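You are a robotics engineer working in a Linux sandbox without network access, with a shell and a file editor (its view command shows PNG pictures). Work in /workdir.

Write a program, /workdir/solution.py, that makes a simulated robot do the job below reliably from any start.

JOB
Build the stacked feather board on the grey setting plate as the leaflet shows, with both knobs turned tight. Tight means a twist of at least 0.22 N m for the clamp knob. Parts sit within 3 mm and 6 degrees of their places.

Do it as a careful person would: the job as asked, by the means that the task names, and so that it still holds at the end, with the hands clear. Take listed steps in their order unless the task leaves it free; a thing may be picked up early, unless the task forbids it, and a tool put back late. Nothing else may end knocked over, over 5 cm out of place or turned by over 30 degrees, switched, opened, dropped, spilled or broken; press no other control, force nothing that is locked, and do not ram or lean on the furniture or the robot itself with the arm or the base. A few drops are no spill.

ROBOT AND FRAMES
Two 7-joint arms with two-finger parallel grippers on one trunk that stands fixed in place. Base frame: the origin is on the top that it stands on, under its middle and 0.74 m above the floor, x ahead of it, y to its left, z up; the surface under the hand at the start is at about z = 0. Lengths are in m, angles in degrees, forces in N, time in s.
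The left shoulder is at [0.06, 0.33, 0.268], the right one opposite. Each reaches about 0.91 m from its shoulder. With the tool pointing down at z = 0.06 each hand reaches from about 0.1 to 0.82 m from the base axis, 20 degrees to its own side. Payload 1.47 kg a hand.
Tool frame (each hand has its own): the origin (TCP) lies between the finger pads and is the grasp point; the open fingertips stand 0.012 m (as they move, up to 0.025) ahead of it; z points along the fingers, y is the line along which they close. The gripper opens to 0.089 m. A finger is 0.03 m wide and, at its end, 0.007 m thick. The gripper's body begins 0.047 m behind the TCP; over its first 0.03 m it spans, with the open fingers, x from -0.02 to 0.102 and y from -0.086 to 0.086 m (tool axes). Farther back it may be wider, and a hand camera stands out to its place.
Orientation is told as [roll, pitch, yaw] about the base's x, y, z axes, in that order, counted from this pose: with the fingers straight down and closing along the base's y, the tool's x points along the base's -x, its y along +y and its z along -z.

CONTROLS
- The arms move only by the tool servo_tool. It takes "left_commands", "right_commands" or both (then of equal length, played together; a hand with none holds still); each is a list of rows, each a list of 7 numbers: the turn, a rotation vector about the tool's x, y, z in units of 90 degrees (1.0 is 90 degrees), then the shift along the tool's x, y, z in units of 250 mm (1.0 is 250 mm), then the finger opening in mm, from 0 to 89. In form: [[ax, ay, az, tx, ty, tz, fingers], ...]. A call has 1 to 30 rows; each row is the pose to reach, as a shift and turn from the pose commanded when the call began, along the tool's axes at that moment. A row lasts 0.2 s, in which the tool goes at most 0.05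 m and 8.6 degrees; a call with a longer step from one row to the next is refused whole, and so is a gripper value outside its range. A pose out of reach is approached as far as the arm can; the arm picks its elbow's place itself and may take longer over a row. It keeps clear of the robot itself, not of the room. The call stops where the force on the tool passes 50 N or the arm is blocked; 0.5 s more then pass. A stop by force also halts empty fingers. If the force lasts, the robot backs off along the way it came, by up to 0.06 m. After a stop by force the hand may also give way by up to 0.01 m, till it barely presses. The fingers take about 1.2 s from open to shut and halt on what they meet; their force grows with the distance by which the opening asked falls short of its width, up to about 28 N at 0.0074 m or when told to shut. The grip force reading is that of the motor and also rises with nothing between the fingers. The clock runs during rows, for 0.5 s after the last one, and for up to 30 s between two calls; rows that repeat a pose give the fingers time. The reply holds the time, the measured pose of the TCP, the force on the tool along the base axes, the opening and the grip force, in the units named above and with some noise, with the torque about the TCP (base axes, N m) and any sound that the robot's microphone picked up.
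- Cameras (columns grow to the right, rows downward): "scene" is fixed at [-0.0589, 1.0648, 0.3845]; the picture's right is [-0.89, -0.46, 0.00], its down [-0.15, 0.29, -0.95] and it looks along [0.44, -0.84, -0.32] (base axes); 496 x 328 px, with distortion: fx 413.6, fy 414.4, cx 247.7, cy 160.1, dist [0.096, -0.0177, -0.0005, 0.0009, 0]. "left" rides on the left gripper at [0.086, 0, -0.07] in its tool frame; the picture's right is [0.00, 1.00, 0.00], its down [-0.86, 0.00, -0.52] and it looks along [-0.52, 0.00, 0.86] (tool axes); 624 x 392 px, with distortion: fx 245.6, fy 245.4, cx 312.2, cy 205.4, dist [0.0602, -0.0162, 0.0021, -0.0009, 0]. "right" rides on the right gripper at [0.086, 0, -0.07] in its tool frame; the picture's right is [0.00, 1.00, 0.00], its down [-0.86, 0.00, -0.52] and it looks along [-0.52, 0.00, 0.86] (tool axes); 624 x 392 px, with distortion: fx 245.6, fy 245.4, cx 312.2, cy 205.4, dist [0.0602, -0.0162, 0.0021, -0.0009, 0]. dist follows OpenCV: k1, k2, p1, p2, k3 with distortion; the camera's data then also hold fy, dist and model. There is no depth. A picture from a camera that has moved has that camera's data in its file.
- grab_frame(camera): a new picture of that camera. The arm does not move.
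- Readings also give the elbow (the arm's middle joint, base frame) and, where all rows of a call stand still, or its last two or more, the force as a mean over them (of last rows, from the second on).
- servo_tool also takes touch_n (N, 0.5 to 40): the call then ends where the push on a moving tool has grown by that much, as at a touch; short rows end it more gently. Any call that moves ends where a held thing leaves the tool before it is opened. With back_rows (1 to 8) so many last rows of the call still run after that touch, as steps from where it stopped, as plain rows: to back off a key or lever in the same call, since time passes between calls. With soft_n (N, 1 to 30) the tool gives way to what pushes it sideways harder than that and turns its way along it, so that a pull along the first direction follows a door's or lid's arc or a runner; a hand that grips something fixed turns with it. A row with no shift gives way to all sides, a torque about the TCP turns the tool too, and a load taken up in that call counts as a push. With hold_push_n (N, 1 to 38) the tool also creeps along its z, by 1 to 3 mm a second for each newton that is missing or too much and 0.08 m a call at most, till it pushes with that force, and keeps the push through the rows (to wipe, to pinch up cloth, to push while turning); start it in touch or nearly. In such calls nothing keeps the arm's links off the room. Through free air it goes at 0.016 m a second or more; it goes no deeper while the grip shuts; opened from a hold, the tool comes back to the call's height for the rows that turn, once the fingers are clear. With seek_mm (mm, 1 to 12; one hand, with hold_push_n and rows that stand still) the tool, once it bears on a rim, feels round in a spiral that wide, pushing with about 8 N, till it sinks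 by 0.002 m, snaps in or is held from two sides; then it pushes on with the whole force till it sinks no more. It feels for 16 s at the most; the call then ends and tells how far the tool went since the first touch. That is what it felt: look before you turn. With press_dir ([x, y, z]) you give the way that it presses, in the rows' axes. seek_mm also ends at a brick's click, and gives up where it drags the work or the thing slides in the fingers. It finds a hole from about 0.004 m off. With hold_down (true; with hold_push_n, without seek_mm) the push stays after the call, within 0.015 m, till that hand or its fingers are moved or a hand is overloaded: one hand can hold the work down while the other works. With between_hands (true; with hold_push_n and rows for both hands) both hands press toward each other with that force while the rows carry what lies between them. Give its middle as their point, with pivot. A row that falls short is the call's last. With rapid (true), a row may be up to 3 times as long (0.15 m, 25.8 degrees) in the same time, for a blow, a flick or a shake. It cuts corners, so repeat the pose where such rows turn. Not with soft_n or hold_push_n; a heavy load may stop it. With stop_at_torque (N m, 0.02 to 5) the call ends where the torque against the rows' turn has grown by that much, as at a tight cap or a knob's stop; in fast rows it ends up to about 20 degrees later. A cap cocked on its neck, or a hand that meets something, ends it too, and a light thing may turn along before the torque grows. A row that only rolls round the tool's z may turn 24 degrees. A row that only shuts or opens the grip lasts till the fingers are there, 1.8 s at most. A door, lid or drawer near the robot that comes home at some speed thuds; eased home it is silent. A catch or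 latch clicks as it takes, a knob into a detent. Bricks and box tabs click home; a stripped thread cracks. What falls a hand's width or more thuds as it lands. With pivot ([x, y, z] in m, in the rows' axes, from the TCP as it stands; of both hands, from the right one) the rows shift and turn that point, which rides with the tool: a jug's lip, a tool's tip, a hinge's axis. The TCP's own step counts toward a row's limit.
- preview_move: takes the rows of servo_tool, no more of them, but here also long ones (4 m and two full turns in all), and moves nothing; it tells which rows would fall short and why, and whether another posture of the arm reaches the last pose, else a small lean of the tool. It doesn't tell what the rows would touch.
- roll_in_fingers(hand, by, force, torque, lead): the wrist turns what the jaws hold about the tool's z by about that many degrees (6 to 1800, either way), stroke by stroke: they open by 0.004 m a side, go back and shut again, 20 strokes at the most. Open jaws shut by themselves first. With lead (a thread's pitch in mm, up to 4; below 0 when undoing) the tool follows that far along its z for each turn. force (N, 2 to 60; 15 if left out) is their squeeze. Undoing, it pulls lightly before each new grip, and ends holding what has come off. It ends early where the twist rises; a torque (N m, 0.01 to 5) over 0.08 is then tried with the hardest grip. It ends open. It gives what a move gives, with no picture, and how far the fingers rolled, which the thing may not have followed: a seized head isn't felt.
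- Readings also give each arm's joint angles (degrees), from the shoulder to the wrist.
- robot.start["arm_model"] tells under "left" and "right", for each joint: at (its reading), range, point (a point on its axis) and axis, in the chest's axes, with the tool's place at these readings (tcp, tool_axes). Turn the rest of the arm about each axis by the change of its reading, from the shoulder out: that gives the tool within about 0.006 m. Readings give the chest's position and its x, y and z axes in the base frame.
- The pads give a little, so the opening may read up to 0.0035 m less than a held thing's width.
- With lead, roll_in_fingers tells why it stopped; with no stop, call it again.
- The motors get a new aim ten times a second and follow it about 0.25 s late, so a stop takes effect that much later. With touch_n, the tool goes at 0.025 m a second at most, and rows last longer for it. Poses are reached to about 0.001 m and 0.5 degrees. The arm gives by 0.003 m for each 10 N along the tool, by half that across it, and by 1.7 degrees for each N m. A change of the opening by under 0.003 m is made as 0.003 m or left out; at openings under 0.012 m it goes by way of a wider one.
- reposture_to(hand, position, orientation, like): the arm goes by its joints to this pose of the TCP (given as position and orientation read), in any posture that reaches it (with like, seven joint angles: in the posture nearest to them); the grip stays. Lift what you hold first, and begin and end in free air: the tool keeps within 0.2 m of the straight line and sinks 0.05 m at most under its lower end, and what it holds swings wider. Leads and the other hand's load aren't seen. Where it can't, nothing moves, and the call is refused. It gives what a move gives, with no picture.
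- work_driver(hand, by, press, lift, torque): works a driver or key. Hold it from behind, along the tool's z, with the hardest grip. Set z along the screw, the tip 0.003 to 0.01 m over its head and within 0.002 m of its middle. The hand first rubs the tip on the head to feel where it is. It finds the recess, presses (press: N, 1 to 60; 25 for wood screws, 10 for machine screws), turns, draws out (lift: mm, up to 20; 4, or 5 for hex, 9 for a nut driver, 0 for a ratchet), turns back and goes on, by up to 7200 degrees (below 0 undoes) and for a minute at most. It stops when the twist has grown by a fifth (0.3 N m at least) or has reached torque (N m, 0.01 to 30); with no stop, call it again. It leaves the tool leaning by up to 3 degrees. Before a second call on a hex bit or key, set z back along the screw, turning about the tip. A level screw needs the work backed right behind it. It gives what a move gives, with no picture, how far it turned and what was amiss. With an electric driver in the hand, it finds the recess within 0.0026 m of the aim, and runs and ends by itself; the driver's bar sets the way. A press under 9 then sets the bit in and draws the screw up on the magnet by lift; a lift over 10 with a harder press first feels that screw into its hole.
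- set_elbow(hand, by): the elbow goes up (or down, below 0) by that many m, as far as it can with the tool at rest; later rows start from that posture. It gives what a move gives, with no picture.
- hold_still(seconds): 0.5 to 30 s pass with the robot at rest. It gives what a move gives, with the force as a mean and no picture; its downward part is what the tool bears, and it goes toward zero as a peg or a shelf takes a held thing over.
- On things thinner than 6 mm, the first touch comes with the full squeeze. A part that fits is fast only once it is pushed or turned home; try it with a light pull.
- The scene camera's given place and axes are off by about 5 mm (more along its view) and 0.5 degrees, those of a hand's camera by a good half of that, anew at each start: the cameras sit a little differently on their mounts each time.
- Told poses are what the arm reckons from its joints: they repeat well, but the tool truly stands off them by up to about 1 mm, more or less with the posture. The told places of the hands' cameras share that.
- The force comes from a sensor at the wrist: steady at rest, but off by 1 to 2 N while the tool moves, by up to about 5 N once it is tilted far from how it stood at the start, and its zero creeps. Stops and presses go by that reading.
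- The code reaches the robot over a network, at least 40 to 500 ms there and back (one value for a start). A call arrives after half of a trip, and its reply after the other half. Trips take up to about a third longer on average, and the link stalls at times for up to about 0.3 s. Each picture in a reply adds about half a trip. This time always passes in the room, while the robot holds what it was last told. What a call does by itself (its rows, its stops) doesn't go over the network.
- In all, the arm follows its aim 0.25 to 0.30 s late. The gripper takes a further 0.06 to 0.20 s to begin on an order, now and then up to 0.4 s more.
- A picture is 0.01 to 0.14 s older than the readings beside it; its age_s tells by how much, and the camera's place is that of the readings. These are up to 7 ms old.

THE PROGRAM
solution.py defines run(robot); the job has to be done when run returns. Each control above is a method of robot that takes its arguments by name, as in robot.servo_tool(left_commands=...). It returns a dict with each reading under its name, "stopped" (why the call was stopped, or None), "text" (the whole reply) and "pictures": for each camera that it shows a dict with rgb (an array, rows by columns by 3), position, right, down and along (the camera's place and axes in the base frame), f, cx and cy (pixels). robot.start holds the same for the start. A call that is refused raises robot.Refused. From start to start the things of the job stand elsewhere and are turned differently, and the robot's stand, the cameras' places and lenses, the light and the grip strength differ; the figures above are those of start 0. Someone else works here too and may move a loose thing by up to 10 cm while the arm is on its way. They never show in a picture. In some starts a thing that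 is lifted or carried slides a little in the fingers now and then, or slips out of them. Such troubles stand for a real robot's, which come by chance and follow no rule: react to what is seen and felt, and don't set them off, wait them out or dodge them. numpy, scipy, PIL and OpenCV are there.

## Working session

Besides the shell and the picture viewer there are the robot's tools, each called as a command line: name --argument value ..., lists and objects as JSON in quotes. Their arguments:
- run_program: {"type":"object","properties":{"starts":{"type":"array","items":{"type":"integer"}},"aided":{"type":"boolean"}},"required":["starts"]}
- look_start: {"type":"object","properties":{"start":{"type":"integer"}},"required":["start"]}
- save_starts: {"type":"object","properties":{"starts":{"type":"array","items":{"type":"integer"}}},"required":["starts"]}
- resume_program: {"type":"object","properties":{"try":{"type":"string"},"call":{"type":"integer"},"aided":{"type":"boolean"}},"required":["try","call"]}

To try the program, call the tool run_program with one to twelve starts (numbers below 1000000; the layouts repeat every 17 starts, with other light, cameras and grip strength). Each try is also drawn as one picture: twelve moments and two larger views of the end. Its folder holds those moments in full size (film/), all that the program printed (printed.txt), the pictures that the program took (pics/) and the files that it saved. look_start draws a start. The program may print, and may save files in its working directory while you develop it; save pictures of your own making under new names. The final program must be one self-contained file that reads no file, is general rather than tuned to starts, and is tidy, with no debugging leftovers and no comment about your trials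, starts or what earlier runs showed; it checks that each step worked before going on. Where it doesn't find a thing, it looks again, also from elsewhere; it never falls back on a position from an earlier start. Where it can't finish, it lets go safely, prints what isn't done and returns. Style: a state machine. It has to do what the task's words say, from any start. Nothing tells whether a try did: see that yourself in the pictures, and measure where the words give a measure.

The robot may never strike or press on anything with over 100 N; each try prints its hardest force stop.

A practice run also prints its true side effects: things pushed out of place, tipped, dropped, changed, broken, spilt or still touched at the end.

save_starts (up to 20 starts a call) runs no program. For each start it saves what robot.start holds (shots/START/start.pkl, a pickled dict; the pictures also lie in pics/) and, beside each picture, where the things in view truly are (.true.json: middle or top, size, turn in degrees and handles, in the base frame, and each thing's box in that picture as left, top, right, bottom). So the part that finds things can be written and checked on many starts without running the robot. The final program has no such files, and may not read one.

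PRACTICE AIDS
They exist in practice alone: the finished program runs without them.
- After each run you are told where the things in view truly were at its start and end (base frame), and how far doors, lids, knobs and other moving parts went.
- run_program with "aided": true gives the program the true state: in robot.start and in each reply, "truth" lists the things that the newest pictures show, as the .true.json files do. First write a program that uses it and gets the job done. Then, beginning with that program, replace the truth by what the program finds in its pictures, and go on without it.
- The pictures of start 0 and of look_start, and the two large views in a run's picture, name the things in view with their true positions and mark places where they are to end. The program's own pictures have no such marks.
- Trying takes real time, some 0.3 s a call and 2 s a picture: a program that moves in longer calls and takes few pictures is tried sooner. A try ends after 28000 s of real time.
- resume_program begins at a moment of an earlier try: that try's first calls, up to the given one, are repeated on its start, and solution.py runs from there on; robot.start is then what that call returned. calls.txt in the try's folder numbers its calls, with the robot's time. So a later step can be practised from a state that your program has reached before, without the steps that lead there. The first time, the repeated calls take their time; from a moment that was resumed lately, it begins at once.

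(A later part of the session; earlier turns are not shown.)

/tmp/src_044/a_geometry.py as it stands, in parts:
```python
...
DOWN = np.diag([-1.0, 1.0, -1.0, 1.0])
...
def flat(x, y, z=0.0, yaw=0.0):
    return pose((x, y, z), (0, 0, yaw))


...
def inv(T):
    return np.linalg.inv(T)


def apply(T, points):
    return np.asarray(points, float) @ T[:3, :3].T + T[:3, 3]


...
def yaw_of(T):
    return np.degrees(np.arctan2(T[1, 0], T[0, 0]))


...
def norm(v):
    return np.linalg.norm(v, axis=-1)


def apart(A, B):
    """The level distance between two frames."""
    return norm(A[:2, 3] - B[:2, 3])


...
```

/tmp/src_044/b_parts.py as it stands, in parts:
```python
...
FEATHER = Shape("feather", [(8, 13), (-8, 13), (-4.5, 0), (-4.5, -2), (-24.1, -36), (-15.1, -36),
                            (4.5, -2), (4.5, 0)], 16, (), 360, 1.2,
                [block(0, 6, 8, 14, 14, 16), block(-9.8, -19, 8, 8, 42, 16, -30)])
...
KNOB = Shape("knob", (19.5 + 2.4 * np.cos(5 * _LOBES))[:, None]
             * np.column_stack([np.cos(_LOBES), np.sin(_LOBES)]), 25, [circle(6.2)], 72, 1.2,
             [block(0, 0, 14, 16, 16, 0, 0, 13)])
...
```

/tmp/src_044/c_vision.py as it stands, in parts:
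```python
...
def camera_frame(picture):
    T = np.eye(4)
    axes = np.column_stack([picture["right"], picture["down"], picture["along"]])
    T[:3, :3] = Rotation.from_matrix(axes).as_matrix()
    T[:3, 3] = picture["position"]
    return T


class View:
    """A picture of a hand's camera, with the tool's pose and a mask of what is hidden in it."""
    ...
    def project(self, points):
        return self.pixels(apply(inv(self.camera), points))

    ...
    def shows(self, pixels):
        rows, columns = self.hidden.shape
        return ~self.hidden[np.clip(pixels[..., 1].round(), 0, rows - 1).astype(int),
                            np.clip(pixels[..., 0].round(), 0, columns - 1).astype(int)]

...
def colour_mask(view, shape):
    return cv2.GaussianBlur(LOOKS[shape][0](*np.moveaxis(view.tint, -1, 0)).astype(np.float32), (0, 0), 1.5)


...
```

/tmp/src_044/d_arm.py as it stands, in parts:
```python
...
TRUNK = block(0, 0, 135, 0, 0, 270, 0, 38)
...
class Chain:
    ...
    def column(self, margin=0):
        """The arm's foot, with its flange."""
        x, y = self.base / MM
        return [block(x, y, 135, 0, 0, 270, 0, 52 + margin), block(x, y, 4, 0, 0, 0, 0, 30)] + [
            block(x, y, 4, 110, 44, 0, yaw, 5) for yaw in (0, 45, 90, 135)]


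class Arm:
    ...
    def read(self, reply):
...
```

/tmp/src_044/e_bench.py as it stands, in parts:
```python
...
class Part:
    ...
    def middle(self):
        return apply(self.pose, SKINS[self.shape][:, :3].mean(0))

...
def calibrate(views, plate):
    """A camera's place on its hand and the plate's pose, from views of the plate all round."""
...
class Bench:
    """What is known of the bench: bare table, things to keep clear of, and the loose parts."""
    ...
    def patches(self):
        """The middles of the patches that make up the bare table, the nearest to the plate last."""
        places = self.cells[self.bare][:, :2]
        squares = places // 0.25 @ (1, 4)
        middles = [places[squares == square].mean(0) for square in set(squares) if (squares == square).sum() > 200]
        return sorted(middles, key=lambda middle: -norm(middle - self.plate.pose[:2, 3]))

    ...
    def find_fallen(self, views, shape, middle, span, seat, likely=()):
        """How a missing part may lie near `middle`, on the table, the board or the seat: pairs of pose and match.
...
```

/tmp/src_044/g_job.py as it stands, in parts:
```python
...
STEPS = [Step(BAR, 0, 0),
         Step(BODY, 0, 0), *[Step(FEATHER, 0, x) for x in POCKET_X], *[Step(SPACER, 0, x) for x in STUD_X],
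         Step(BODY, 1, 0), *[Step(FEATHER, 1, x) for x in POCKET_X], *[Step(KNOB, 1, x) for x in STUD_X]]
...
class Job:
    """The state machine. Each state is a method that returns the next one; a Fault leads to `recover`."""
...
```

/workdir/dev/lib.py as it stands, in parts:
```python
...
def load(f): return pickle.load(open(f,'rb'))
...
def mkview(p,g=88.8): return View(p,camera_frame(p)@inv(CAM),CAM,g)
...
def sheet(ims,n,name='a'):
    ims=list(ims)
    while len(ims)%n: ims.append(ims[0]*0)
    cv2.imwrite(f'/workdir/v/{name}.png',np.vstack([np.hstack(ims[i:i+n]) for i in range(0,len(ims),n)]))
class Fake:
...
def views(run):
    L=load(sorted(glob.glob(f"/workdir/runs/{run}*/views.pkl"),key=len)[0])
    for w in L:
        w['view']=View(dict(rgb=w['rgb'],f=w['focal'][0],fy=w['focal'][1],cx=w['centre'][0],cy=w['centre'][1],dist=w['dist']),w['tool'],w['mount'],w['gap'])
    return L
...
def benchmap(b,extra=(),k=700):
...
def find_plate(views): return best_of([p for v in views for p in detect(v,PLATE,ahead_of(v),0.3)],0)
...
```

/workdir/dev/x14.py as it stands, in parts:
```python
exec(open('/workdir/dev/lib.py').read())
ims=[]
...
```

View /workdir/runs/045_start99/film.png

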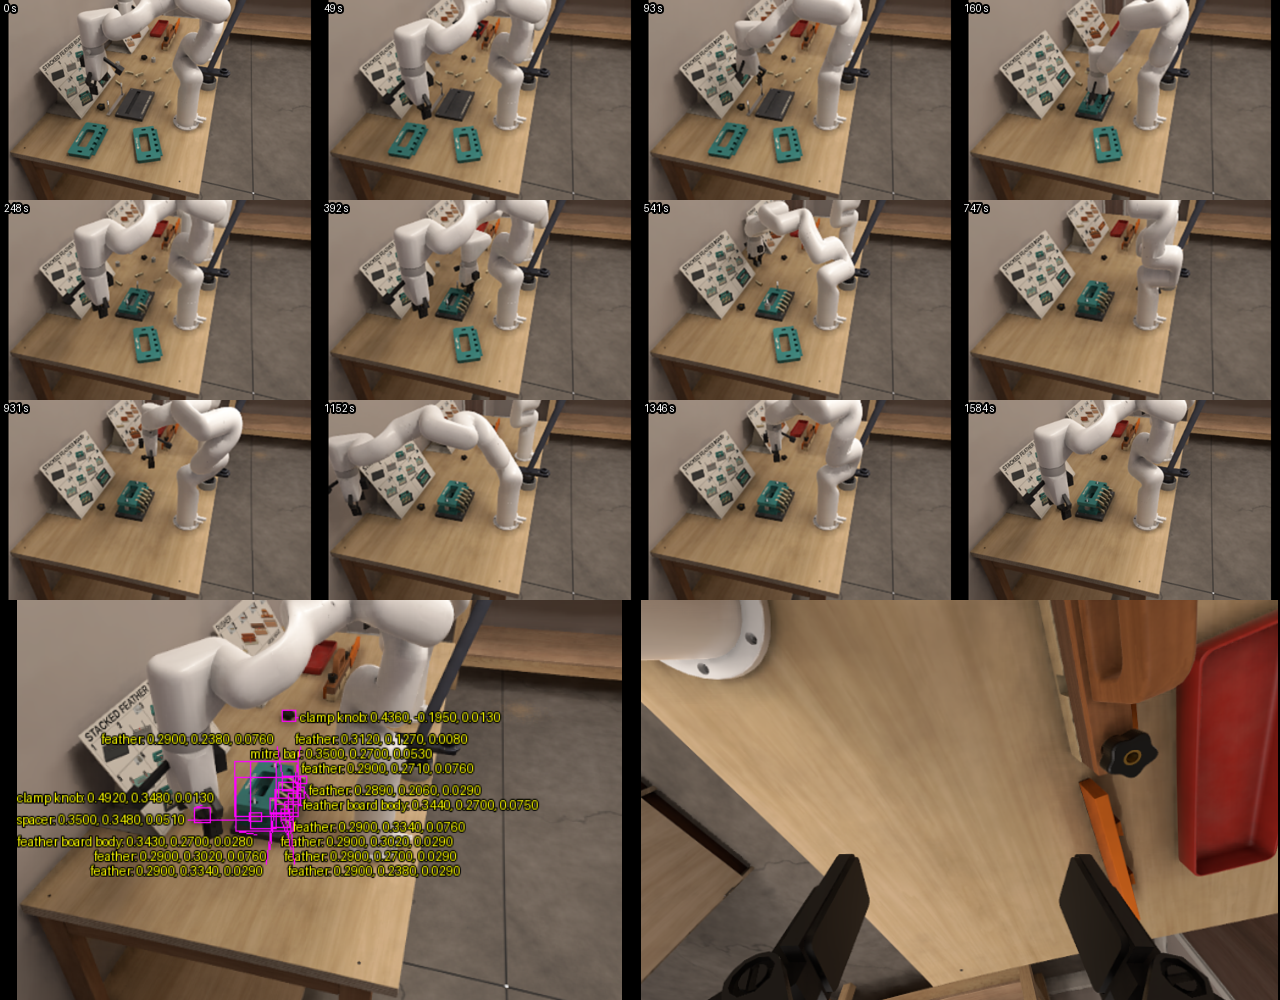

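```bash
cd /workdir && cat > dev/spot.py <<'EOF'
exec(open('/workdir/dev/lib.py').read())
run, first = sys.argv[1], int(sys.argv[2]); P=np.array([float(v) for v in sys.argv[3:6]]); most=int(sys.argv[6]) if len(sys.argv)>6 else 16
ims=[]
for f in sorted(glob.glob(f'/workdir/runs/{run}/pics/*_[lr]*.png')):
    n=int(f.split('/')[-1].split('_')[0])
    if n<first: continue
    p=json.load(open(f[:-4]+'.json')); p['rgb']=cv2.imread(f)[...,::-1]; v=mkview(p)
    q=apply(inv(v.camera),P); u=v.project(P)
    if q[2]<0.05 or not (20<u[0]<604 and 20<u[1]<372) or norm(q)>0.42 or not v.shows(u): continue
    m=colour_mask(v,FEATHER)
    a=cv2.getRectSubPix(v.rgb[...,::-1].astype(np.float32).copy(),(90,90),tuple(map(float,u)))
    b=cv2.getRectSubPix((m*255).astype(np.float32),(90,90),tuple(map(float,u)))
    im=cv2.resize(np.hstack([a,np.dstack([b]*3)]).clip(0,255).astype(np.uint8),None,fx=2,fy=2,interpolation=cv2.INTER_CUBIC)
    cv2.putText(im,f"{n} d{norm(q):.2f}",(3,14),0,0.5,(0,255,255)); ims.append(im)
    if len(ims)==most: break
sheet(ims,4)
EOF
OMP_NUM_THREADS=1 python dev/spot.py 045_start99 560 0.312 0.127 0.012 && cp v/a.png v/b.png; ls runs/045_start103/pics | grep png | tail -150 | head -40 | tr '\n' ' '; OMP_NUM_THREADS=1 python dev/spot.py 045_start103 620 0.128 0.362 0.012
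```

```text
368_right.png 372_right.png 376_right.png 382_right.png 391_right.png 395_right.png 399_right.png 405_right.png 413_right.png 417_right.png 421_right.png 427_right.png 435_right.png 442_left.png 446_left.png 452_left.png 460_left.png 469_left.png 473_left.png 477_left.png 484_left.png 494_left.png 499_left.png 503_left.png 511_left.png 521_left.png 525_left.png 529_left.png 535_left.png 543_left.png 547_left.png 551_left.png 557_left.png 565_left.png 569_left.png 573_left.png 580_left.png 587_left.png 591_left.png 595_left.png 
```

View /workdir/v/b.png

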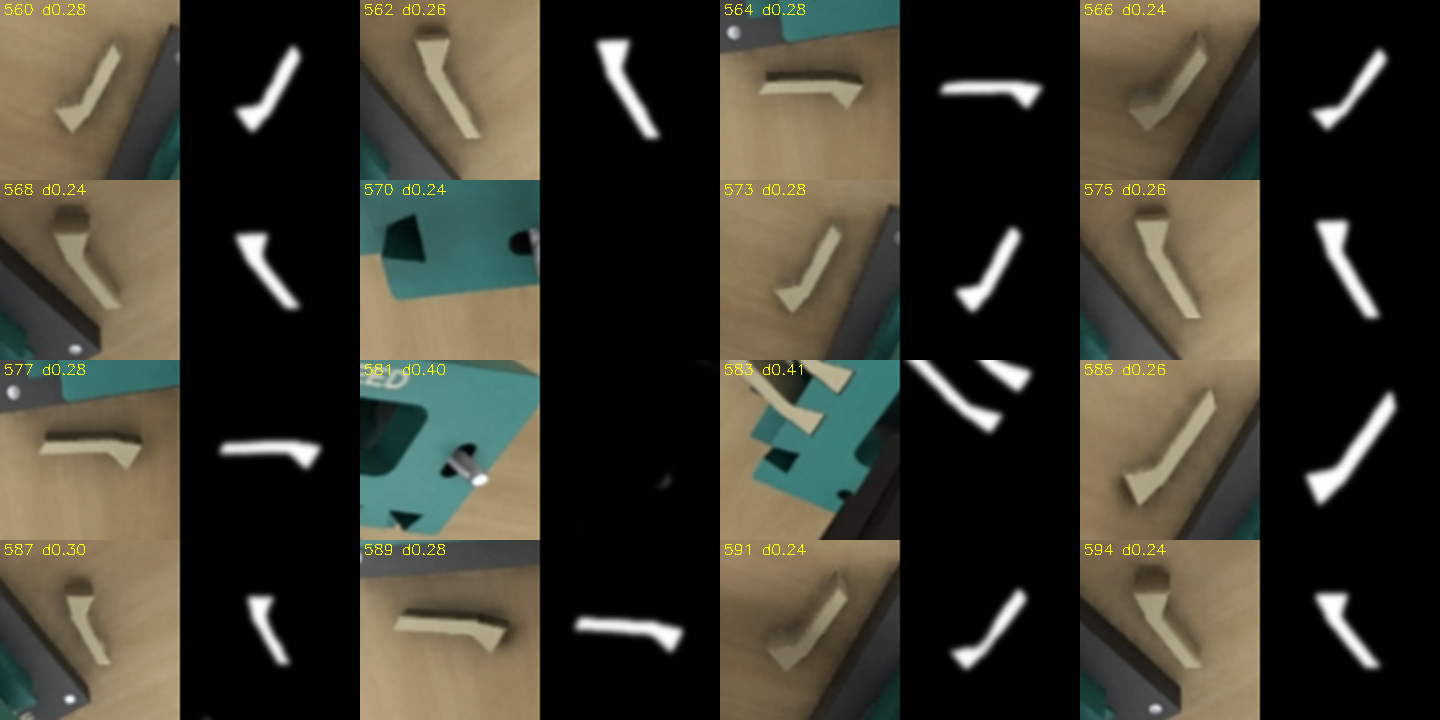

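View /workdir/v/a.png

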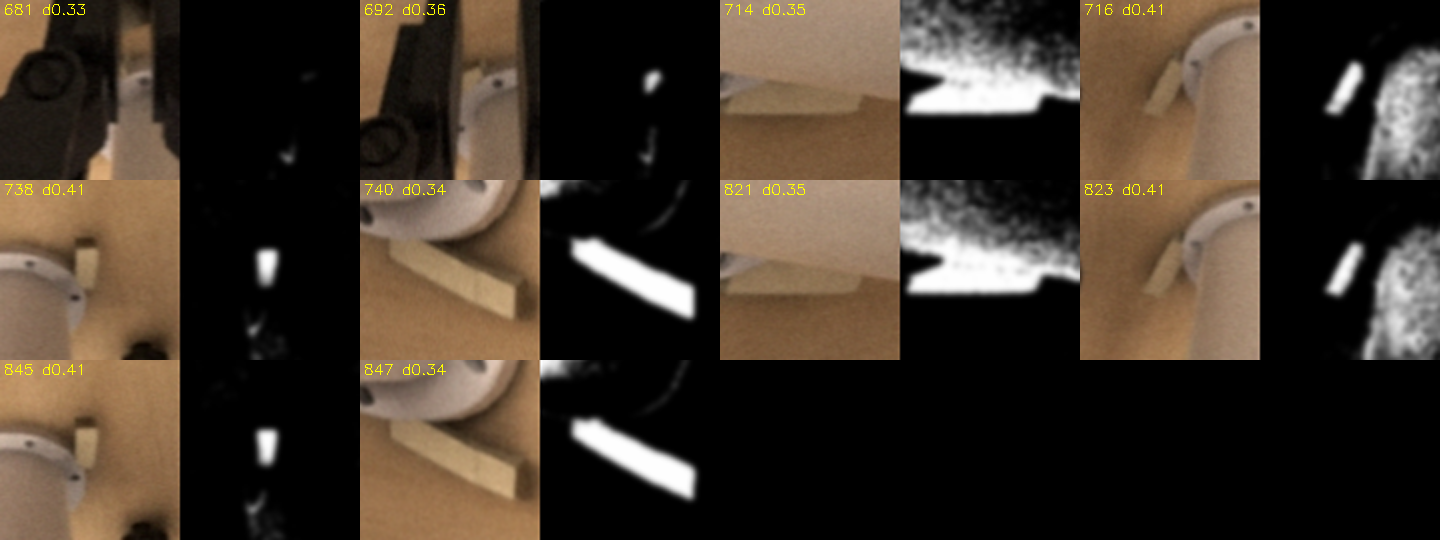

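```bash
cd /workdir && cat dev/debug.py && cat build.py && ls runs/045_start99/pics | grep png | head -24 | tr '\n' ' '; cat runs/045_start99/pics/560_left.json | tr -d ' \n' | cut -c1-600
```

```text
import pickle, os, sys, traceback
np.set_printoptions(precision=2, suppress=True, linewidth=200)
CALLS = [0]; SAVED = []; STOP_AT = globals().get('STOP_AT')
SHAPES = {s.name: s for s in (PLATE, BAR, BODY, FEATHER, SPACER, KNOB)}
Shape.__reduce__ = lambda s: (shape_named, (s.name,))
def shape_named(n): return SHAPES[n]
class Counting:
    def __init__(s, r): s.r = r; s.start = r.start; s.Refused = r.Refused; s.last = r.start; s.truth = None
    def __getattr__(s, n):
        f = getattr(s.r, n)
        def g(**k):
            out = f(**k)
            CALLS[0] += 1
            if 't' in out: s.last = out
            if out.get('truth'): s.truth = out['truth']
            return out
        return g
class P(pickle.Pickler):
    def persistent_id(s, o):
        if isinstance(o, Counting): return 'robot'
        if isinstance(o, Shape): return 'shape:' + o.name
        if isinstance(o, type) and globals().get(o.__name__) is o and o.__module__ == Job.__module__: return 'class:' + o.__name__
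def debug_state(job, state):
    n = state.__name__
    if n in ('choose', 'line_up', 'start_thread') or n.startswith('recover'):
        if n != 'line_up': print(f'[{n} call {CALLS[0]} t {job.robot.last["t"]:.0f}]')
        v = job.views; job.views = []
        with open(f'state_{CALLS[0]}.pkl', 'wb') as f: P(f).dump((job, n, CALLS[0]))
        job.views = v
    if CALLS[0] > globals().get('CAP', 1500): raise SystemExit
    if STOP_AT and n == 'choose' and len(job.placed) >= STOP_AT: raise SystemExit
def debug_save(job, view, tag, **more):
    SAVED.append(dict(tag=tag, call=CALLS[0], step=STEPS.index(job.step) if job.step else -1, rgb=view.rgb.astype(np.uint8), focal=view.focal, centre=view.centre, dist=view.dist, tool=view.tool, mount=view.mount.copy(), gap=job.plan.arm.gap if job.plan else 89,
        in_hand=job.in_hand, target=job.plan.target if job.plan else None, built=[(p.shape.name, p.pose) for p in job.bench.built], loose=[(p.shape.name, p.pose) for p in job.bench.loose], plate=job.plate, truth=job.robot.truth, **more))
def debug_look(job, arm, tag, **more):
    debug_save(job, arm.look(), tag, shape=job.plan.part.shape.name, **more)
def run(robot):
    robot = Counting(robot)
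    sys.stdout = open('log.txt', 'w', buffering=1)
    try:
        if globals().get('RESUME'):
            class U(pickle.Unpickler):
                def persistent_load(s, k): return robot if k == 'robot' else SHAPES[k[6:]] if k.startswith('shape:') else globals()[k[6:]]
            import io, base64, zlib
            job, n, CALLS[0] = U(io.BytesIO(zlib.decompress(base64.b64decode(RESUME)))).load()
            job.run(getattr(job, globals().get('RESUME_STATE') or n))
        else:
            job = Job(robot); job.run(job.seek_plate)
    except SystemExit: pass
    except Exception: traceback.print_exc(file=sys.stdout)
    pickle.dump(SAVED, open('views.pkl', 'wb'))
    sys.stdout = sys.__stdout__
"""build.py final | dev [stop=N] [resume=RUN:CALL] [state=NAME] [extra=FILE]"""
import glob,sys,base64,zlib,os
src=''.join(open(f).read() for f in sorted(glob.glob('/workdir/src/[a-z]_*.py')))
opt=dict(a.split('=') for a in sys.argv[2:])
if sys.argv[1]=='final':
    src=''.join(l for l in src.splitlines(True) if not l.rstrip().endswith('#dbg'))
else:
    if 'stop' in opt: src+=f"\nSTOP_AT={opt['stop']}\n"
    if 'cap' in opt: src+=f"\nCAP={opt['cap']}\n"
    if 'state' in opt: src+=f"\nRESUME_STATE={opt['state']!r}\n"
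    if 'resume' in opt:
        r,c=opt['resume'].split(':'); f=min(glob.glob(f"/workdir/runs/{r}*/state_{c}.pkl"),key=len)
        src+='\nRESUME=%r\n'%base64.b64encode(zlib.compress(open(f,'rb').read(),9)).decode()
    src+=open('/workdir/dev/debug.py').read()
    if 'extra' in opt: src+=open(opt['extra']).read()
open('/workdir/solution.py','w').write(src); compile(src,'solution.py','exec'); print(len(src.splitlines()),'lines')
000_left.png 000_right.png 000_scene.png 006_left.png 009_left.png 012_left.png 014_left.png 017_left.png 019_left.png 022_left.png 024_left.png 027_left.png 035_right.png 037_right.png 040_right.png 043_right.png 046_right.png 049_right.png 057_left.png 062_left.png 070_left.png 080_left.png 085_left.png 089_left.png {"position":[0.2099,0.1135,0.269],"right":[-0.3642,0.9313,-0.0032],"down":[0.7975,0.3136,0.5153],"along":[0.481,0.1853,-0.8569],"f":245.6,"cx":312.2,"cy":205.4,"fy":245.4,"dist":[0.0602,-0.0162,0.0021,-0.0009,0],"model":"radial","age_s":0.037}
```

```bash
cd /workdir && cat >> dev/lib.py <<'EOF'
def remake(run,last,done,loose=(),shot=0):
    """A Job from the survey pictures (numbers up to last) of a run, with `done` steps built."""
    j=Job(Fake(load(f'/workdir/shots/{shot}/start.pkl')))
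    hands={a.hand:a for a in j.arms}
    for a in j.arms: a.mount=CAM.copy(); a.told_mount=CAM.copy()
    def view(n,gap=88):
        f=glob.glob(f'/workdir/runs/{run}/pics/{n:03d}_[lr]*.png')[0]; a=hands[f[:-4].split('_')[-1]]
        p=json.load(open(f[:-4]+'.json')); p['rgb']=cv2.imread(f)[...,::-1]
        v=View(p,camera_frame(p)@inv(CAM),a.mount,gap); v.arm=a; return v
    nums=sorted({int(f.split('/')[-1][:3]) for f in glob.glob(f'/workdir/runs/{run}/pics/*.png')}-{0})
    vs=[view(n) for n in nums if n<=last]; plate=find_plate(vs[:1])
    for a in j.arms:
        mine=[v for v in vs if v.arm is a and apart(v.camera,plate)<0.3]
        if len(mine)>2:
            m,plate,match=calibrate(mine,plate); a.mount[:]=m; j.crew.append(a); print(a.hand,'cal',round(match,2))
    j.plate=plate; j.bench=Bench(vs,plate,[TRUNK]+[b for a in j.arms for b in a.chain.column()])
    if done:
        j.bench.loose=[Part(s,flat(x,y,0,w)) for s,x,y,w in loose]
        for st in STEPS[:done]:
            p=Part(st.shape,j.seat(st)); j.bench.built.append(p); j.placed[st]=p
    return j,view
EOF
cat > /tmp/t2.py <<'EOF'
exec(open('/workdir/dev/lib.py').read())
def show(f): return [(Part(FEATHER,T).middle.round(3),round(T[2,2],2),round(m,2)) for T,m in f]
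j,view=remake('045_start99',49,14,[(KNOB,0.492,0.348,173),(KNOB,0.436,-0.195,-24)])
seat=j.seat(j.step); P=np.array([0.312,0.127])
print(show(j.bench.find_fallen([view(n) for n in (560,562,564)],FEATHER,P,0.18,seat)))
print(show(j.bench.find_fallen([view(n) for n in (566,568,570)],FEATHER,P,0.06,seat,[(*P,0)])))
print(show(j.bench.find_fallen([view(n) for n in (566,568)],FEATHER,P,0.06,seat,[(*P,0)])))
j,view=remake('045_start103',49,14,[(KNOB,0.161,0.233,-126),(KNOB,0.633,-0.033,-12)])
seat=j.seat(j.step); P=np.array([0.128,0.362])
print(np.array(j.bench.patches()))
for n in range(696,790):
    if glob.glob(f'/workdir/runs/045_start103/pics/{n:03d}_*.png'):
        v=view(n); u=v.project([*P,0.01]); print(n,v.arm.hand,v.tool[:3,3],round(yaw_of(v.tool@DOWN)),u.round(),v.shows(u)) if n<750 else 0
cv2.imwrite('/workdir/v/a.png',benchmap(j.bench,[P]+j.bench.patches()))
EOF
OMP_NUM_THREADS=1 python /tmp/t2.py
```

```text
left cal 0.99
right cal 0.98
   fallen [0.57]
[(array([0.314, 0.127, 0.008]), np.float64(-1.0), np.float64(0.57))]
   fallen [0.01]
[(array([0.314, 0.128, 0.009]), np.float64(-0.99), np.float64(0.01))]
   fallen [0.42, 0.42]
[(array([0.314, 0.127, 0.008]), np.float64(-1.0), np.float64(0.42)), (array([0.314, 0.128, 0.008]), np.float64(-1.0), np.float64(0.42))]
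left cal 0.93
right cal 0.98
[[ 0.209 -0.536]
 [ 0.361 -0.535]
 [ 0.377 -0.367]
 [ 0.179 -0.349]
 [ 0.514 -0.333]
 [ 0.619 -0.123]
 [ 0.126 -0.131]
 [ 0.612  0.614]
 [ 0.373 -0.127]
 [ 0.123  0.599]
 [ 0.372  0.6  ]
 [ 0.589  0.074]
 [ 0.126  0.126]
 [ 0.14   0.382]
 [ 0.527  0.36 ]
 [ 0.382  0.104]
 [ 0.388  0.386]]
697 left [0.388 0.386 0.199] -170 [297. 304.] True
699 left [0.388 0.386 0.199] -50 [ 22. -43.] False
701 left [0.382 0.102 0.199] 25 [719.  13.] False
703 left [0.383 0.102 0.2  ] 145 [274. 339.] True
705 left [0.383 0.103 0.199] -95 [-59. -84.] False
708 left [0.527 0.359 0.199] 64 [731. -42.] False
710 left [0.528 0.359 0.2  ] -176 [295. 352.] True
712 left [0.527 0.36  0.199] -57 [-59. -84.] False
714 left [0.126 0.126 0.199] -12 [551. 102.] True
716 left [0.126 0.125 0.199] 108 [262. 290.] True
718 left [0.126 0.126 0.2  ] -132 [ 83. -99.] False
720 left [0.585 0.074 0.199] 34 [679. -81.] False
723 left [0.585 0.074 0.2  ] 154 [282. 389.] False
726 left [0.585 0.074 0.199] -86 [-59. -84.] False
729 left [0.373 0.599 0.2  ] 101 [692. -88.] False
731 left [0.373 0.599 0.199] -139 [321. 333.] True
733 left [0.372 0.6   0.199] -19 [-86. -43.] False
735 left [0.123 0.597 0.2  ] 137 [542. -69.] False
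738 left [0.123 0.598 0.199] -103 [347. 291.] True
740 left [0.123 0.598 0.199] 17 [62. 82.] True
743 left [ 0.373 -0.128  0.2  ] 4 [692. -76.] False
745 left [ 0.373 -0.128  0.199] 125 [275. 391.] False
747 left [ 0.373 -0.128  0.199] -116 [-59. -84.] False
```

View /workdir/v/a.png

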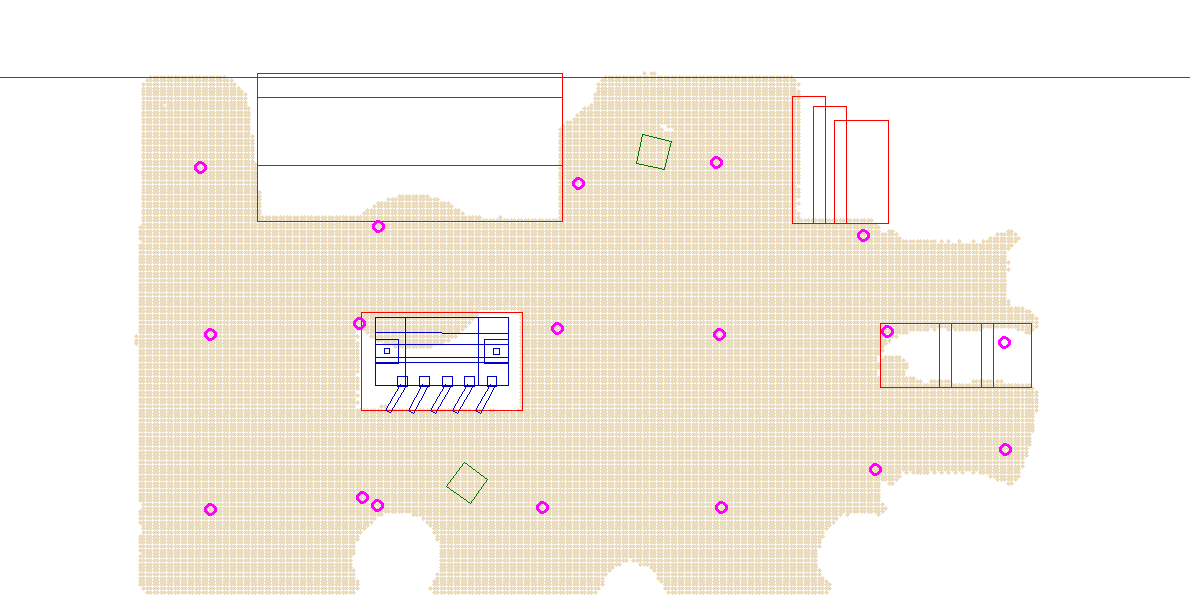

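```bash
cd /workdir && grep -n "def find_fallen" -B12 -A22 src/e_bench.py && grep -n "def travel" -A24 src/g_job.py && grep -n "def hunt" -A52 src/g_job.py | grep dbg; grep -n "feet" src/*.py; ls dev; python - <<'EOF'
import pickle,glob,collections
for f in sorted(glob.glob('/workdir/runs/0[34]*/views.pkl')):
    try: L=pickle.load(open(f,'rb'))
    except Exception as e: continue
    c=collections.Counter(w['tag'] for w in L if w['tag'] in('hunt','examine'))
    if c: print(f.split('/')[-2],dict(c),{w.get('shape') for w in L if w['tag'] in('hunt','examine')},end='; ')
EOF
```

```text
203-                        self.loose.append(shown[-1])
204-        return shown
205-
206-    def unexplained(self, view, shape):
207-        """The view less the known things that could be taken for a part of this shape."""
208-        alike = {shape, *{KNOB: [PLATE], BAR: [SPACER]}.get(shape, [])}
209-        pixels = view.showing(Solids(self.fixtures[1:] + self.feet)) & (shape not in (FEATHER, BODY))
210-        for part in sorted([self.plate] + self.loose + self.built, key=lambda part: part.pose[2, 3]):
211-            if part.shape in alike or part.shape is BODY:
212-                pixels[view.covered(map(corners_of, part.boxes()), 3 * (part.shape in alike))] = part.shape in alike
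213-        return view.without(pixels)
214-
215:    def find_fallen(self, views, shape, middle, span, seat, likely=()):
216-        """How a missing part may lie near `middle`, on the table, the board or the seat: pairs of pose and match.
217-
218-        `likely` are places where it is looked for in any case."""
219-        views = [self.unexplained(view, shape) for view in views]
220-        patches = [(1, spot) for spot in likely if views]
221-        bodies = [part.pose[2, 3] + BODY.height for part in self.built if part.shape is BODY]
222-        for level in {0, PLATE.height, seat[2, 3], *bodies} if len(views) > 1 and self.lacks(shape) else ():
223-            for vote, cell in colour_patches(views, shape, grid(middle - span, middle + span,
224-                                                                level + 0.7 * shape.height, 2.5 * shape.grain)):
225-                if apart(pose(cell), self.plate.pose) < 0.14 if level else self.is_open(pose(cell), -0.005):
226-                    patches.append((vote, (*cell[:2], level)))
227-        finds = [lying_pose(views, shape, np.array(spot)) for _, spot in sorted(patches)[:-6:-1]]
228-        print("   fallen", [round(float(m), 2) for _, m in finds])  #dbg
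229-        return [(T, match) for T, match in finds if self.has_room(Part(shape, T))]
148:    def travel(self, arm, joints, goal, make_room=True):
149-        """Takes an arm by its joints to a posture, after parking the other one."""
150-        for other in self.arms:
151-            if make_room and other is not arm and other not in self.parked:
152-                self.park(other)
153-        balls, held = hand_balls(round(arm.opening)), None
154-        if self.in_hand is not None and arm is self.plan.arm:
155-            held = self.plan.part
156-            balls = np.vstack([balls, load_balls(held.shape, self.in_hand)])
157-        planner = self.planner(arm, held, others_parked=False)
158-        for detours in range(3):
159-            if stops := planner.route(arm.joints, joints, balls, detours):
160-                self.parked.discard(arm)
161-                with contextlib.suppress(self.robot.Refused):
162-                    for stop in stops[:-1]:
163-                        arm.reposture(stop, arm.chain.forward(stop)[0])
164-                    return arm.reposture(joints, goal)
165-                print("   refused", arm.hand, arm.joints.round(), [stop.round() for stop in stops])  #dbg
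166-        raise OutOfReach(f"the {arm.hand} arm has no clear route")
167-
168-    def park(self, arm):
169-        bearing = np.copysign(52, arm.chain.base[1])
170-        goal = flat(*arm.chain.base, 0.3, bearing) @ flat(0.42, 0, 0, 180) @ DOWN
171-        self.travel(arm, arm.chain.posture(goal, 0), goal, make_room=False)
172-        self.parked.add(arm)
418-            debug_save(self, view, "hunt", shape=shape.name, place=place)  #dbg
443-            print("   not confirmed", middle)  #dbg
446-        [debug_save(self, view, "examine", shape=part.shape.name, held=part.pose) for view in views]  #dbg
447-        print("   lies", apply(part.pose, SKINS[part.shape][:, :3]).mean(0) / MM, -part.pose[2, :3], [(t["centre"], t["tilt"]) for t in self.robot.truth or [] if norm(np.array(t["centre"]) - middle) < 0.03])  #dbg
src/e_bench.py:61:    def __init__(self, views, plate, feet):
src/e_bench.py:62:        self.plate, self.feet = Part(PLATE, plate), feet
src/e_bench.py:209:        pixels = view.showing(Solids(self.fixtures[1:] + self.feet)) & (shape not in (FEATHER, BODY))
src/g_job.py:394:        feet = [TRUNK] + [box for arm in self.arms for box in arm.chain.column()]
src/g_job.py:395:        self.bench = Bench([view for _, view in self.views], self.plate, feet)
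base.py
bench0.pkl
bench1.pkl
bench10.pkl
bench11.pkl
bench12.pkl
bench13.pkl
bench14.pkl
bench15.pkl
bench16.pkl
bench2.pkl
bench3.pkl
bench4.pkl
bench5.pkl
bench6.pkl
bench7.pkl
bench8.pkl
bench9.pkl
bundle.py
col.py
debug.py
e1.py
e2.py
e3.py
e4.py
e5.py
ed.py
endsheet.py
exp.py
fitdev.py
fitplate.py
geo.py
hunts.py
kin.py
lib.py
mc.py
mc2.py
pocket.py
refine.py
resid.py
s.py
show.py
slide.py
spot.py
strip.py
survey_run.py
t.py
t1.py
t2.py
testbench.py
testdet.py
testplan.py
why.py
why2.py
why3.py
x1.py
x10.py
x11.py
x12.py
x13.py
x14.py
x15.py
x16.py
x17.py
x18.py
x19.py
x2.py
x20.py
x21.py
x22.py
x23.py
x24.py
x25.py
x26.py
x27.py
x28.py
x29.py
x3.py
x30.py
x31.py
x32.py
x33.py
x34.py
x35.py
x36.py
x37.py
x38.py
x39.py
x4.py
x40.py
x41.py
x5.py
x6.py
x69.py
x69b.py
x69c.py
x69d.py
x7.py
x75.py
x75b.py
x75c.py
x75d.py
x8.py
x9.py
030_start2 {'hunt': 141, 'examine': 137} {'feather'}; 031_start2 {'hunt': 36, 'examine': 23} {'feather'}; 032_start2 {'hunt': 51, 'examine': 38} {'spacer', 'knob', 'feather'}; 033_start13 {'hunt': 3, 'examine': 3} {'feather'}; 033_start2 {'hunt': 21, 'examine': 3} {'mitre bar', 'feather'}; 033_start21 {'hunt': 18, 'examine': 15} {'feather'}; 033_start22 {'hunt': 9} {'feather'}; 033_start29 {'hunt': 12} {'feather'}; 033_start6 {'hunt': 9} {'feather'}; 033_start8 {'hunt': 18} {'feather'}; 034_start0 {'hunt': 24, 'examine': 18} {'spacer', 'feather'}; 034_start1 {'hunt': 51, 'examine': 27} {'knob', 'feather'}; 034_start10 {'hunt': 36, 'examine': 30} {'knob', 'feather'}; 034_start11 {'hunt': 42, 'examine': 32} {'spacer', 'feather'}; 034_start12 {'hunt': 30, 'examine': 18} {'spacer', 'feather'}; 034_start15 {'hunt': 27, 'examine': 26} {'spacer', 'feather'}; 034_start16 {'hunt': 45, 'examine': 30} {'feather'}; 034_start3 {'hunt': 6, 'examine': 3} {'spacer',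 'body'}; 034_start4 {'hunt': 28, 'examine': 14} {'spacer', 'feather'}; 034_start5 {'hunt': 48, 'examine': 45} {'spacer', 'feather'}; 034_start7 {'hunt': 21, 'examine': 12} {'spacer', 'feather'}; 035_start2 {'hunt': 9, 'examine': 9} {'feather'}; 035_start27 {'hunt': 6, 'examine': 6} {'feather'}; 035_start8 {'hunt': 21, 'examine': 15} {'body'}; 036_start38 {'hunt': 84, 'examine': 6} {'feather', 'spacer'}; 036_start39 {'hunt': 3, 'examine': 3} {'knob'}; 036_start40 {'hunt': 99, 'examine': 15} {'spacer', 'feather'}; 036_start41 {'hunt': 45, 'examine': 39} {'spacer', 'knob', 'feather'}; 036_start42 {'hunt': 33, 'examine': 6} {'feather', 'body', 'spacer'}; 036_start43 {'hunt': 84, 'examine': 15} {'feather'}; 036_start44 {'hunt': 24, 'examine': 12} {'spacer', 'feather'}; 036_start45 {'hunt': 27, 'examine': 6} {'knob', 'spacer'}; 036_start47 {'hunt': 66, 'examine': 3} {'mitre bar'}; 036_start48 {'hunt': 3, 'examine': 3} {'knob'}; 036_start49 {'hunt': 3, 'examine': 3} {'body'}; 037_start47 {'hunt': 24} {'feather'}; 037_start55 {'hunt': 9, 'examine': 9} {'feather'}; 040_start69 {'hunt': 12, 'examine': 12} {'feather'}; 040_start74 {'hunt': 3} {'body'}; 040_start75 {'hunt': 44, 'examine': 15} {'knob'}; 040_start79 {'hunt': 3, 'examine': 3} {'feather'}; 040_start81 {'hunt': 9, 'examine': 9} {'feather'}; 040_start82 {'hunt': 6, 'examine': 6} {'feather'}; 041_start69 {'hunt': 3} {'feather'}; 
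```

```bash
cd /workdir && cat dev/hunts.py; sed -n 408,452p src/g_job.py; grep -n "def look_from" -A40 src/g_job.py | head -5
```

```text
# collects the hunt / examine views of runs, with the true place of the missing part
from lib import *
import re
out=[]
NAME={'feather':'feather','spacer':'spacer','knob':'clamp knob','body':'feather board body','mitre bar':'mitre bar'}
for d in sorted(glob.glob('/workdir/runs/03[3-9]_*')+glob.glob('/workdir/runs/04*')):
    run=d.split('/')[-1]
    try: L=views(run)
    except Exception: continue
    calls=sorted(int(re.search(r'state_(\d+)',f)[1]) for f in glob.glob(d+'/state_*')); G=collections.defaultdict(list)
    for w in L:
        if w['tag'] in('hunt','examine'): G[w['call'],w['tag']].append(w)
    n=collections.Counter()
    for (c,tag),W in G.items():
        w=W[-1]; n[w['shape'],w['step'],tag]+=1
        if len(W)<2 or n[w['shape'],w['step'],tag]>(4 if tag=='hunt' else 2): continue
        known=[apply(T,SKINS[SN[nm]][:,:3]).mean(0) for nm,T in W[0]['built']+W[0]['loose'] if nm==w['shape']]
        tr=[t for x in L if x['call']==c for t in x['truth'] or [] if t['name']==NAME[w['shape']] and all(norm(np.array(t['centre'][:2])-k[:2])>0.012 or abs(t['centre'][2]-k[2])>0.012+0.04*(w['shape']=='mitre bar') for k in known)]
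        out.append(dict(held=w.get('held'),run=run,call=c,tag=tag,state=max(x for x in calls if x<=c),shape=w['shape'],step=w['step'],built=w['built'],loose=w['loose'],
            place=w['place'] if tag=='hunt' else apply(w['held'],SKINS[SN[w['shape']]][:,:3]).mean(0)[:2],truth=list({tuple(t['centre']):(np.array(t['centre']),t['tilt']) for t in tr}.values()),
            views=[dict(rgb=x['rgb'],f=x['focal'][0],fy=x['focal'][1],cx=x['centre'][0],cy=x['centre'][1],dist=x['dist'],tool=x['tool'],mount=x['mount']) for x in W]))
pickle.dump(out,open('/tmp/hunts.pkl','wb')); print(collections.Counter((o['shape'],o['tag']) for o in out))

    def hunt(self):
        """Looks round a place where a missing part may have got to.

        What was sighted before in vain counts less; something doubtful off to the side gets a look of its own."""
        shape, place = self.bench.hints.pop()
        views = self.look_round(place, 0.2, 0)
        for view in views:
            if self.bench.lacks(shape):
                self.bench.update(view, place, 0.18)
            debug_save(self, view, "hunt", shape=shape.name, place=place)  #dbg
        finds = self.bench.find_fallen(views, shape, place, 0.18, self.seat(self.step))
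        T = best_of([(T, match - 0.15 * sum(apart(T, other) < 0.015 for other in self.sightings))
                     for T, match in finds], 0.35)
        if T is None:
            T = best_of([(T, match) for T, match in finds if apart(T, flat(*place)) > 0.08], 0.15)
            if T is not None and self.tries["second look", self.step] < 4:
                self.tries["second look", self.step] += 1
                self.bench.hints.append((shape, T[:2, 3]))
            return self.choose
        self.bench.hints.append((shape, place))
        self.sightings.append(T)
        self.sighted = Part(shape, T, fallen=True)
        return self.examine

    def examine(self):
        """Sees from close by whether a fallen part is there and how it lies; it may after all be in its seat."""
        part, step = self.sighted, self.step
        middle = part.middle
        self.bench.loose.append(part)
        views = self.look_round(middle[:2], middle[2] + 0.12, 0.07)
        self.bench.loose.remove(part)
        T = best_of(self.bench.find_fallen(views, part.shape, middle[:2], 0.06, self.seat(step),
                                           [(*middle[:2], part.floor)]), 0.2)
        if T is None:
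            print("   not confirmed", middle)  #dbg
            return self.choose
        part.pose = T
        [debug_save(self, view, "examine", shape=part.shape.name, held=part.pose) for view in views]  #dbg
        print("   lies", apply(part.pose, SKINS[part.shape][:, :3]).mean(0) / MM, -part.pose[2, :3], [(t["centre"], t["tilt"]) for t in self.robot.truth or [] if norm(np.array(t["centre"]) - middle) < 0.03])  #dbg
        self.bench.loose.append(part)
        if step.shape is part.shape is not KNOB and self.in_seat(step, part.pose):
            self.build_in(step, part)
            part.pose = self.seat(step)
        return self.choose
174:    def look_from(self, arm, x, y, z, yaw):
175-        """A view from this place, or None where the arm cannot get there."""
176-        goal = flat(x, y, z, yaw) @ DOWN
177-        planner = self.planner(arm)
178-        joints = planner.stance(goal)[0] if planner.hand_gap(goal, hand_balls(89)) > 0.01 else None
```

save_starts --starts '[200,201,202,203,204,205,206,207,208,209,210,211,212,213,214,215,216,217,218,219]'

```text
shots/200: start.pkl, pics/000_scene.true.json, pics/000_right.true.json, pics/000_left.true.json
shots/201: start.pkl, pics/000_scene.true.json, pics/000_right.true.json, pics/000_left.true.json
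shots/202: start.pkl, pics/000_scene.true.json, pics/000_right.true.json, pics/000_left.true.json
shots/203: start.pkl, pics/000_scene.true.json, pics/000_right.true.json, pics/000_left.true.json
shots/204: start.pkl, pics/000_scene.true.json, pics/000_right.true.json, pics/000_left.true.json
shots/205: start.pkl, pics/000_scene.true.json, pics/000_right.true.json, pics/000_left.true.json
shots/206: start.pkl, pics/000_scene.true.json, pics/000_right.true.json, pics/000_left.true.json
shots/207: start.pkl, pics/000_scene.true.json, pics/000_right.true.json, pics/000_left.true.json
shots/208: start.pkl, pics/000_scene.true.json, pics/000_right.true.json, pics/000_left.true.json
shots/209: start.pkl, pics/000_scene.true.json, pics/000_right.true.json, pics/000_left.true.json
shots/210: start.pkl, pics/000_scene.true.json, pics/000_right.true.json, pics/000_left.true.json
shots/211: start.pkl, pics/000_scene.true.json, pics/000_right.true.json, pics/000_left.true.json
shots/212: start.pkl, pics/000_scene.true.json, pics/000_right.true.json, pics/000_left.true.json
shots/213: start.pkl, pics/000_scene.true.json, pics/000_right.true.json, pics/000_left.true.json
shots/214: start.pkl, pics/000_scene.true.json, pics/000_right.true.json, pics/000_left.true.json
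shots/215: start.pkl, pics/000_scene.true.json, pics/000_right.true.json, pics/000_left.true.json
shots/216: start.pkl, pics/000_scene.true.json, pics/000_right.true.json, pics/000_left.true.json
shots/217: start.pkl, pics/000_scene.true.json, pics/000_right.true.json, pics/000_left.true.json
shots/218: start.pkl, pics/000_scene.true.json, pics/000_right.true.json, pics/000_left.true.json
shots/219: start.pkl, pics/000_scene.true.json, pics/000_right.true.json, pics/000_left.true.json
```

save_starts --starts '[220,221,222,223,224,225,226,227,228,229,230,231,232,233,234,235,236,237,238,239]'

```text
shots/220: start.pkl, pics/000_scene.true.json, pics/000_right.true.json, pics/000_left.true.json
shots/221: start.pkl, pics/000_scene.true.json, pics/000_right.true.json, pics/000_left.true.json
shots/222: start.pkl, pics/000_scene.true.json, pics/000_right.true.json, pics/000_left.true.json
shots/223: start.pkl, pics/000_scene.true.json, pics/000_right.true.json, pics/000_left.true.json
shots/224: start.pkl, pics/000_scene.true.json, pics/000_right.true.json, pics/000_left.true.json
shots/225: start.pkl, pics/000_scene.true.json, pics/000_right.true.json, pics/000_left.true.json
shots/226: start.pkl, pics/000_scene.true.json, pics/000_right.true.json, pics/000_left.true.json
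shots/227: start.pkl, pics/000_scene.true.json, pics/000_right.true.json, pics/000_left.true.json
shots/228: start.pkl, pics/000_scene.true.json, pics/000_right.true.json, pics/000_left.true.json
shots/229: start.pkl, pics/000_scene.true.json, pics/000_right.true.json, pics/000_left.true.json
shots/230: start.pkl, pics/000_scene.true.json, pics/000_right.true.json, pics/000_left.true.json
shots/231: start.pkl, pics/000_scene.true.json, pics/000_right.true.json, pics/000_left.true.json
shots/232: start.pkl, pics/000_scene.true.json, pics/000_right.true.json, pics/000_left.true.json
shots/233: start.pkl, pics/000_scene.true.json, pics/000_right.true.json, pics/000_left.true.json
shots/234: start.pkl, pics/000_scene.true.json, pics/000_right.true.json, pics/000_left.true.json
shots/235: start.pkl, pics/000_scene.true.json, pics/000_right.true.json, pics/000_left.true.json
shots/236: start.pkl, pics/000_scene.true.json, pics/000_right.true.json, pics/000_left.true.json
shots/237: start.pkl, pics/000_scene.true.json, pics/000_right.true.json, pics/000_left.true.json
shots/238: start.pkl, pics/000_scene.true.json, pics/000_right.true.json, pics/000_left.true.json
shots/239: start.pkl, pics/000_scene.true.json, pics/000_right.true.json, pics/000_left.true.json
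```

save_starts --starts '[240,241,242,243,244,245,246,247,248,249,250,251,252,253,254,255,256,257,258,259]'

```text
shots/240: start.pkl, pics/000_scene.true.json, pics/000_right.true.json, pics/000_left.true.json
shots/241: start.pkl, pics/000_scene.true.json, pics/000_right.true.json, pics/000_left.true.json
shots/242: start.pkl, pics/000_scene.true.json, pics/000_right.true.json, pics/000_left.true.json
shots/243: start.pkl, pics/000_scene.true.json, pics/000_right.true.json, pics/000_left.true.json
shots/244: start.pkl, pics/000_scene.true.json, pics/000_right.true.json, pics/000_left.true.json
shots/245: start.pkl, pics/000_scene.true.json, pics/000_right.true.json, pics/000_left.true.json
shots/246: start.pkl, pics/000_scene.true.json, pics/000_right.true.json, pics/000_left.true.json
shots/247: start.pkl, pics/000_scene.true.json, pics/000_right.true.json, pics/000_left.true.json
shots/248: start.pkl, pics/000_scene.true.json, pics/000_right.true.json, pics/000_left.true.json
shots/249: start.pkl, pics/000_scene.true.json, pics/000_right.true.json, pics/000_left.true.json
shots/250: start.pkl, pics/000_scene.true.json, pics/000_right.true.json, pics/000_left.true.json
shots/251: start.pkl, pics/000_scene.true.json, pics/000_right.true.json, pics/000_left.true.json
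shots/252: start.pkl, pics/000_scene.true.json, pics/000_right.true.json, pics/000_left.true.json
shots/253: start.pkl, pics/000_scene.true.json, pics/000_right.true.json, pics/000_left.true.json
shots/254: start.pkl, pics/000_scene.true.json, pics/000_right.true.json, pics/000_left.true.json
shots/255: start.pkl, pics/000_scene.true.json, pics/000_right.true.json, pics/000_left.true.json
shots/256: start.pkl, pics/000_scene.true.json, pics/000_right.true.json, pics/000_left.true.json
shots/257: start.pkl, pics/000_scene.true.json, pics/000_right.true.json, pics/000_left.true.json
shots/258: start.pkl, pics/000_scene.true.json, pics/000_right.true.json, pics/000_left.true.json
shots/259: start.pkl, pics/000_scene.true.json, pics/000_right.true.json, pics/000_left.true.json
```

save_starts --starts '[260,261,262,263,264,265,266,267,268,269,270,271,272,273,274,275,276,277,278,279]'

```text
shots/260: start.pkl, pics/000_scene.true.json, pics/000_right.true.json, pics/000_left.true.json
shots/261: start.pkl, pics/000_scene.true.json, pics/000_right.true.json, pics/000_left.true.json
shots/262: start.pkl, pics/000_scene.true.json, pics/000_right.true.json, pics/000_left.true.json
shots/263: start.pkl, pics/000_scene.true.json, pics/000_right.true.json, pics/000_left.true.json
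shots/264: start.pkl, pics/000_scene.true.json, pics/000_right.true.json, pics/000_left.true.json
shots/265: start.pkl, pics/000_scene.true.json, pics/000_right.true.json, pics/000_left.true.json
shots/266: start.pkl, pics/000_scene.true.json, pics/000_right.true.json, pics/000_left.true.json
shots/267: start.pkl, pics/000_scene.true.json, pics/000_right.true.json, pics/000_left.true.json
shots/268: start.pkl, pics/000_scene.true.json, pics/000_right.true.json, pics/000_left.true.json
shots/269: start.pkl, pics/000_scene.true.json, pics/000_right.true.json, pics/000_left.true.json
shots/270: start.pkl, pics/000_scene.true.json, pics/000_right.true.json, pics/000_left.true.json
shots/271: start.pkl, pics/000_scene.true.json, pics/000_right.true.json, pics/000_left.true.json
shots/272: start.pkl, pics/000_scene.true.json, pics/000_right.true.json, pics/000_left.true.json
shots/273: start.pkl, pics/000_scene.true.json, pics/000_right.true.json, pics/000_left.true.json
shots/274: start.pkl, pics/000_scene.true.json, pics/000_right.true.json, pics/000_left.true.json
shots/275: start.pkl, pics/000_scene.true.json, pics/000_right.true.json, pics/000_left.true.json
shots/276: start.pkl, pics/000_scene.true.json, pics/000_right.true.json, pics/000_left.true.json
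shots/277: start.pkl, pics/000_scene.true.json, pics/000_right.true.json, pics/000_left.true.json
shots/278: start.pkl, pics/000_scene.true.json, pics/000_right.true.json, pics/000_left.true.json
shots/279: start.pkl, pics/000_scene.true.json, pics/000_right.true.json, pics/000_left.true.json
```

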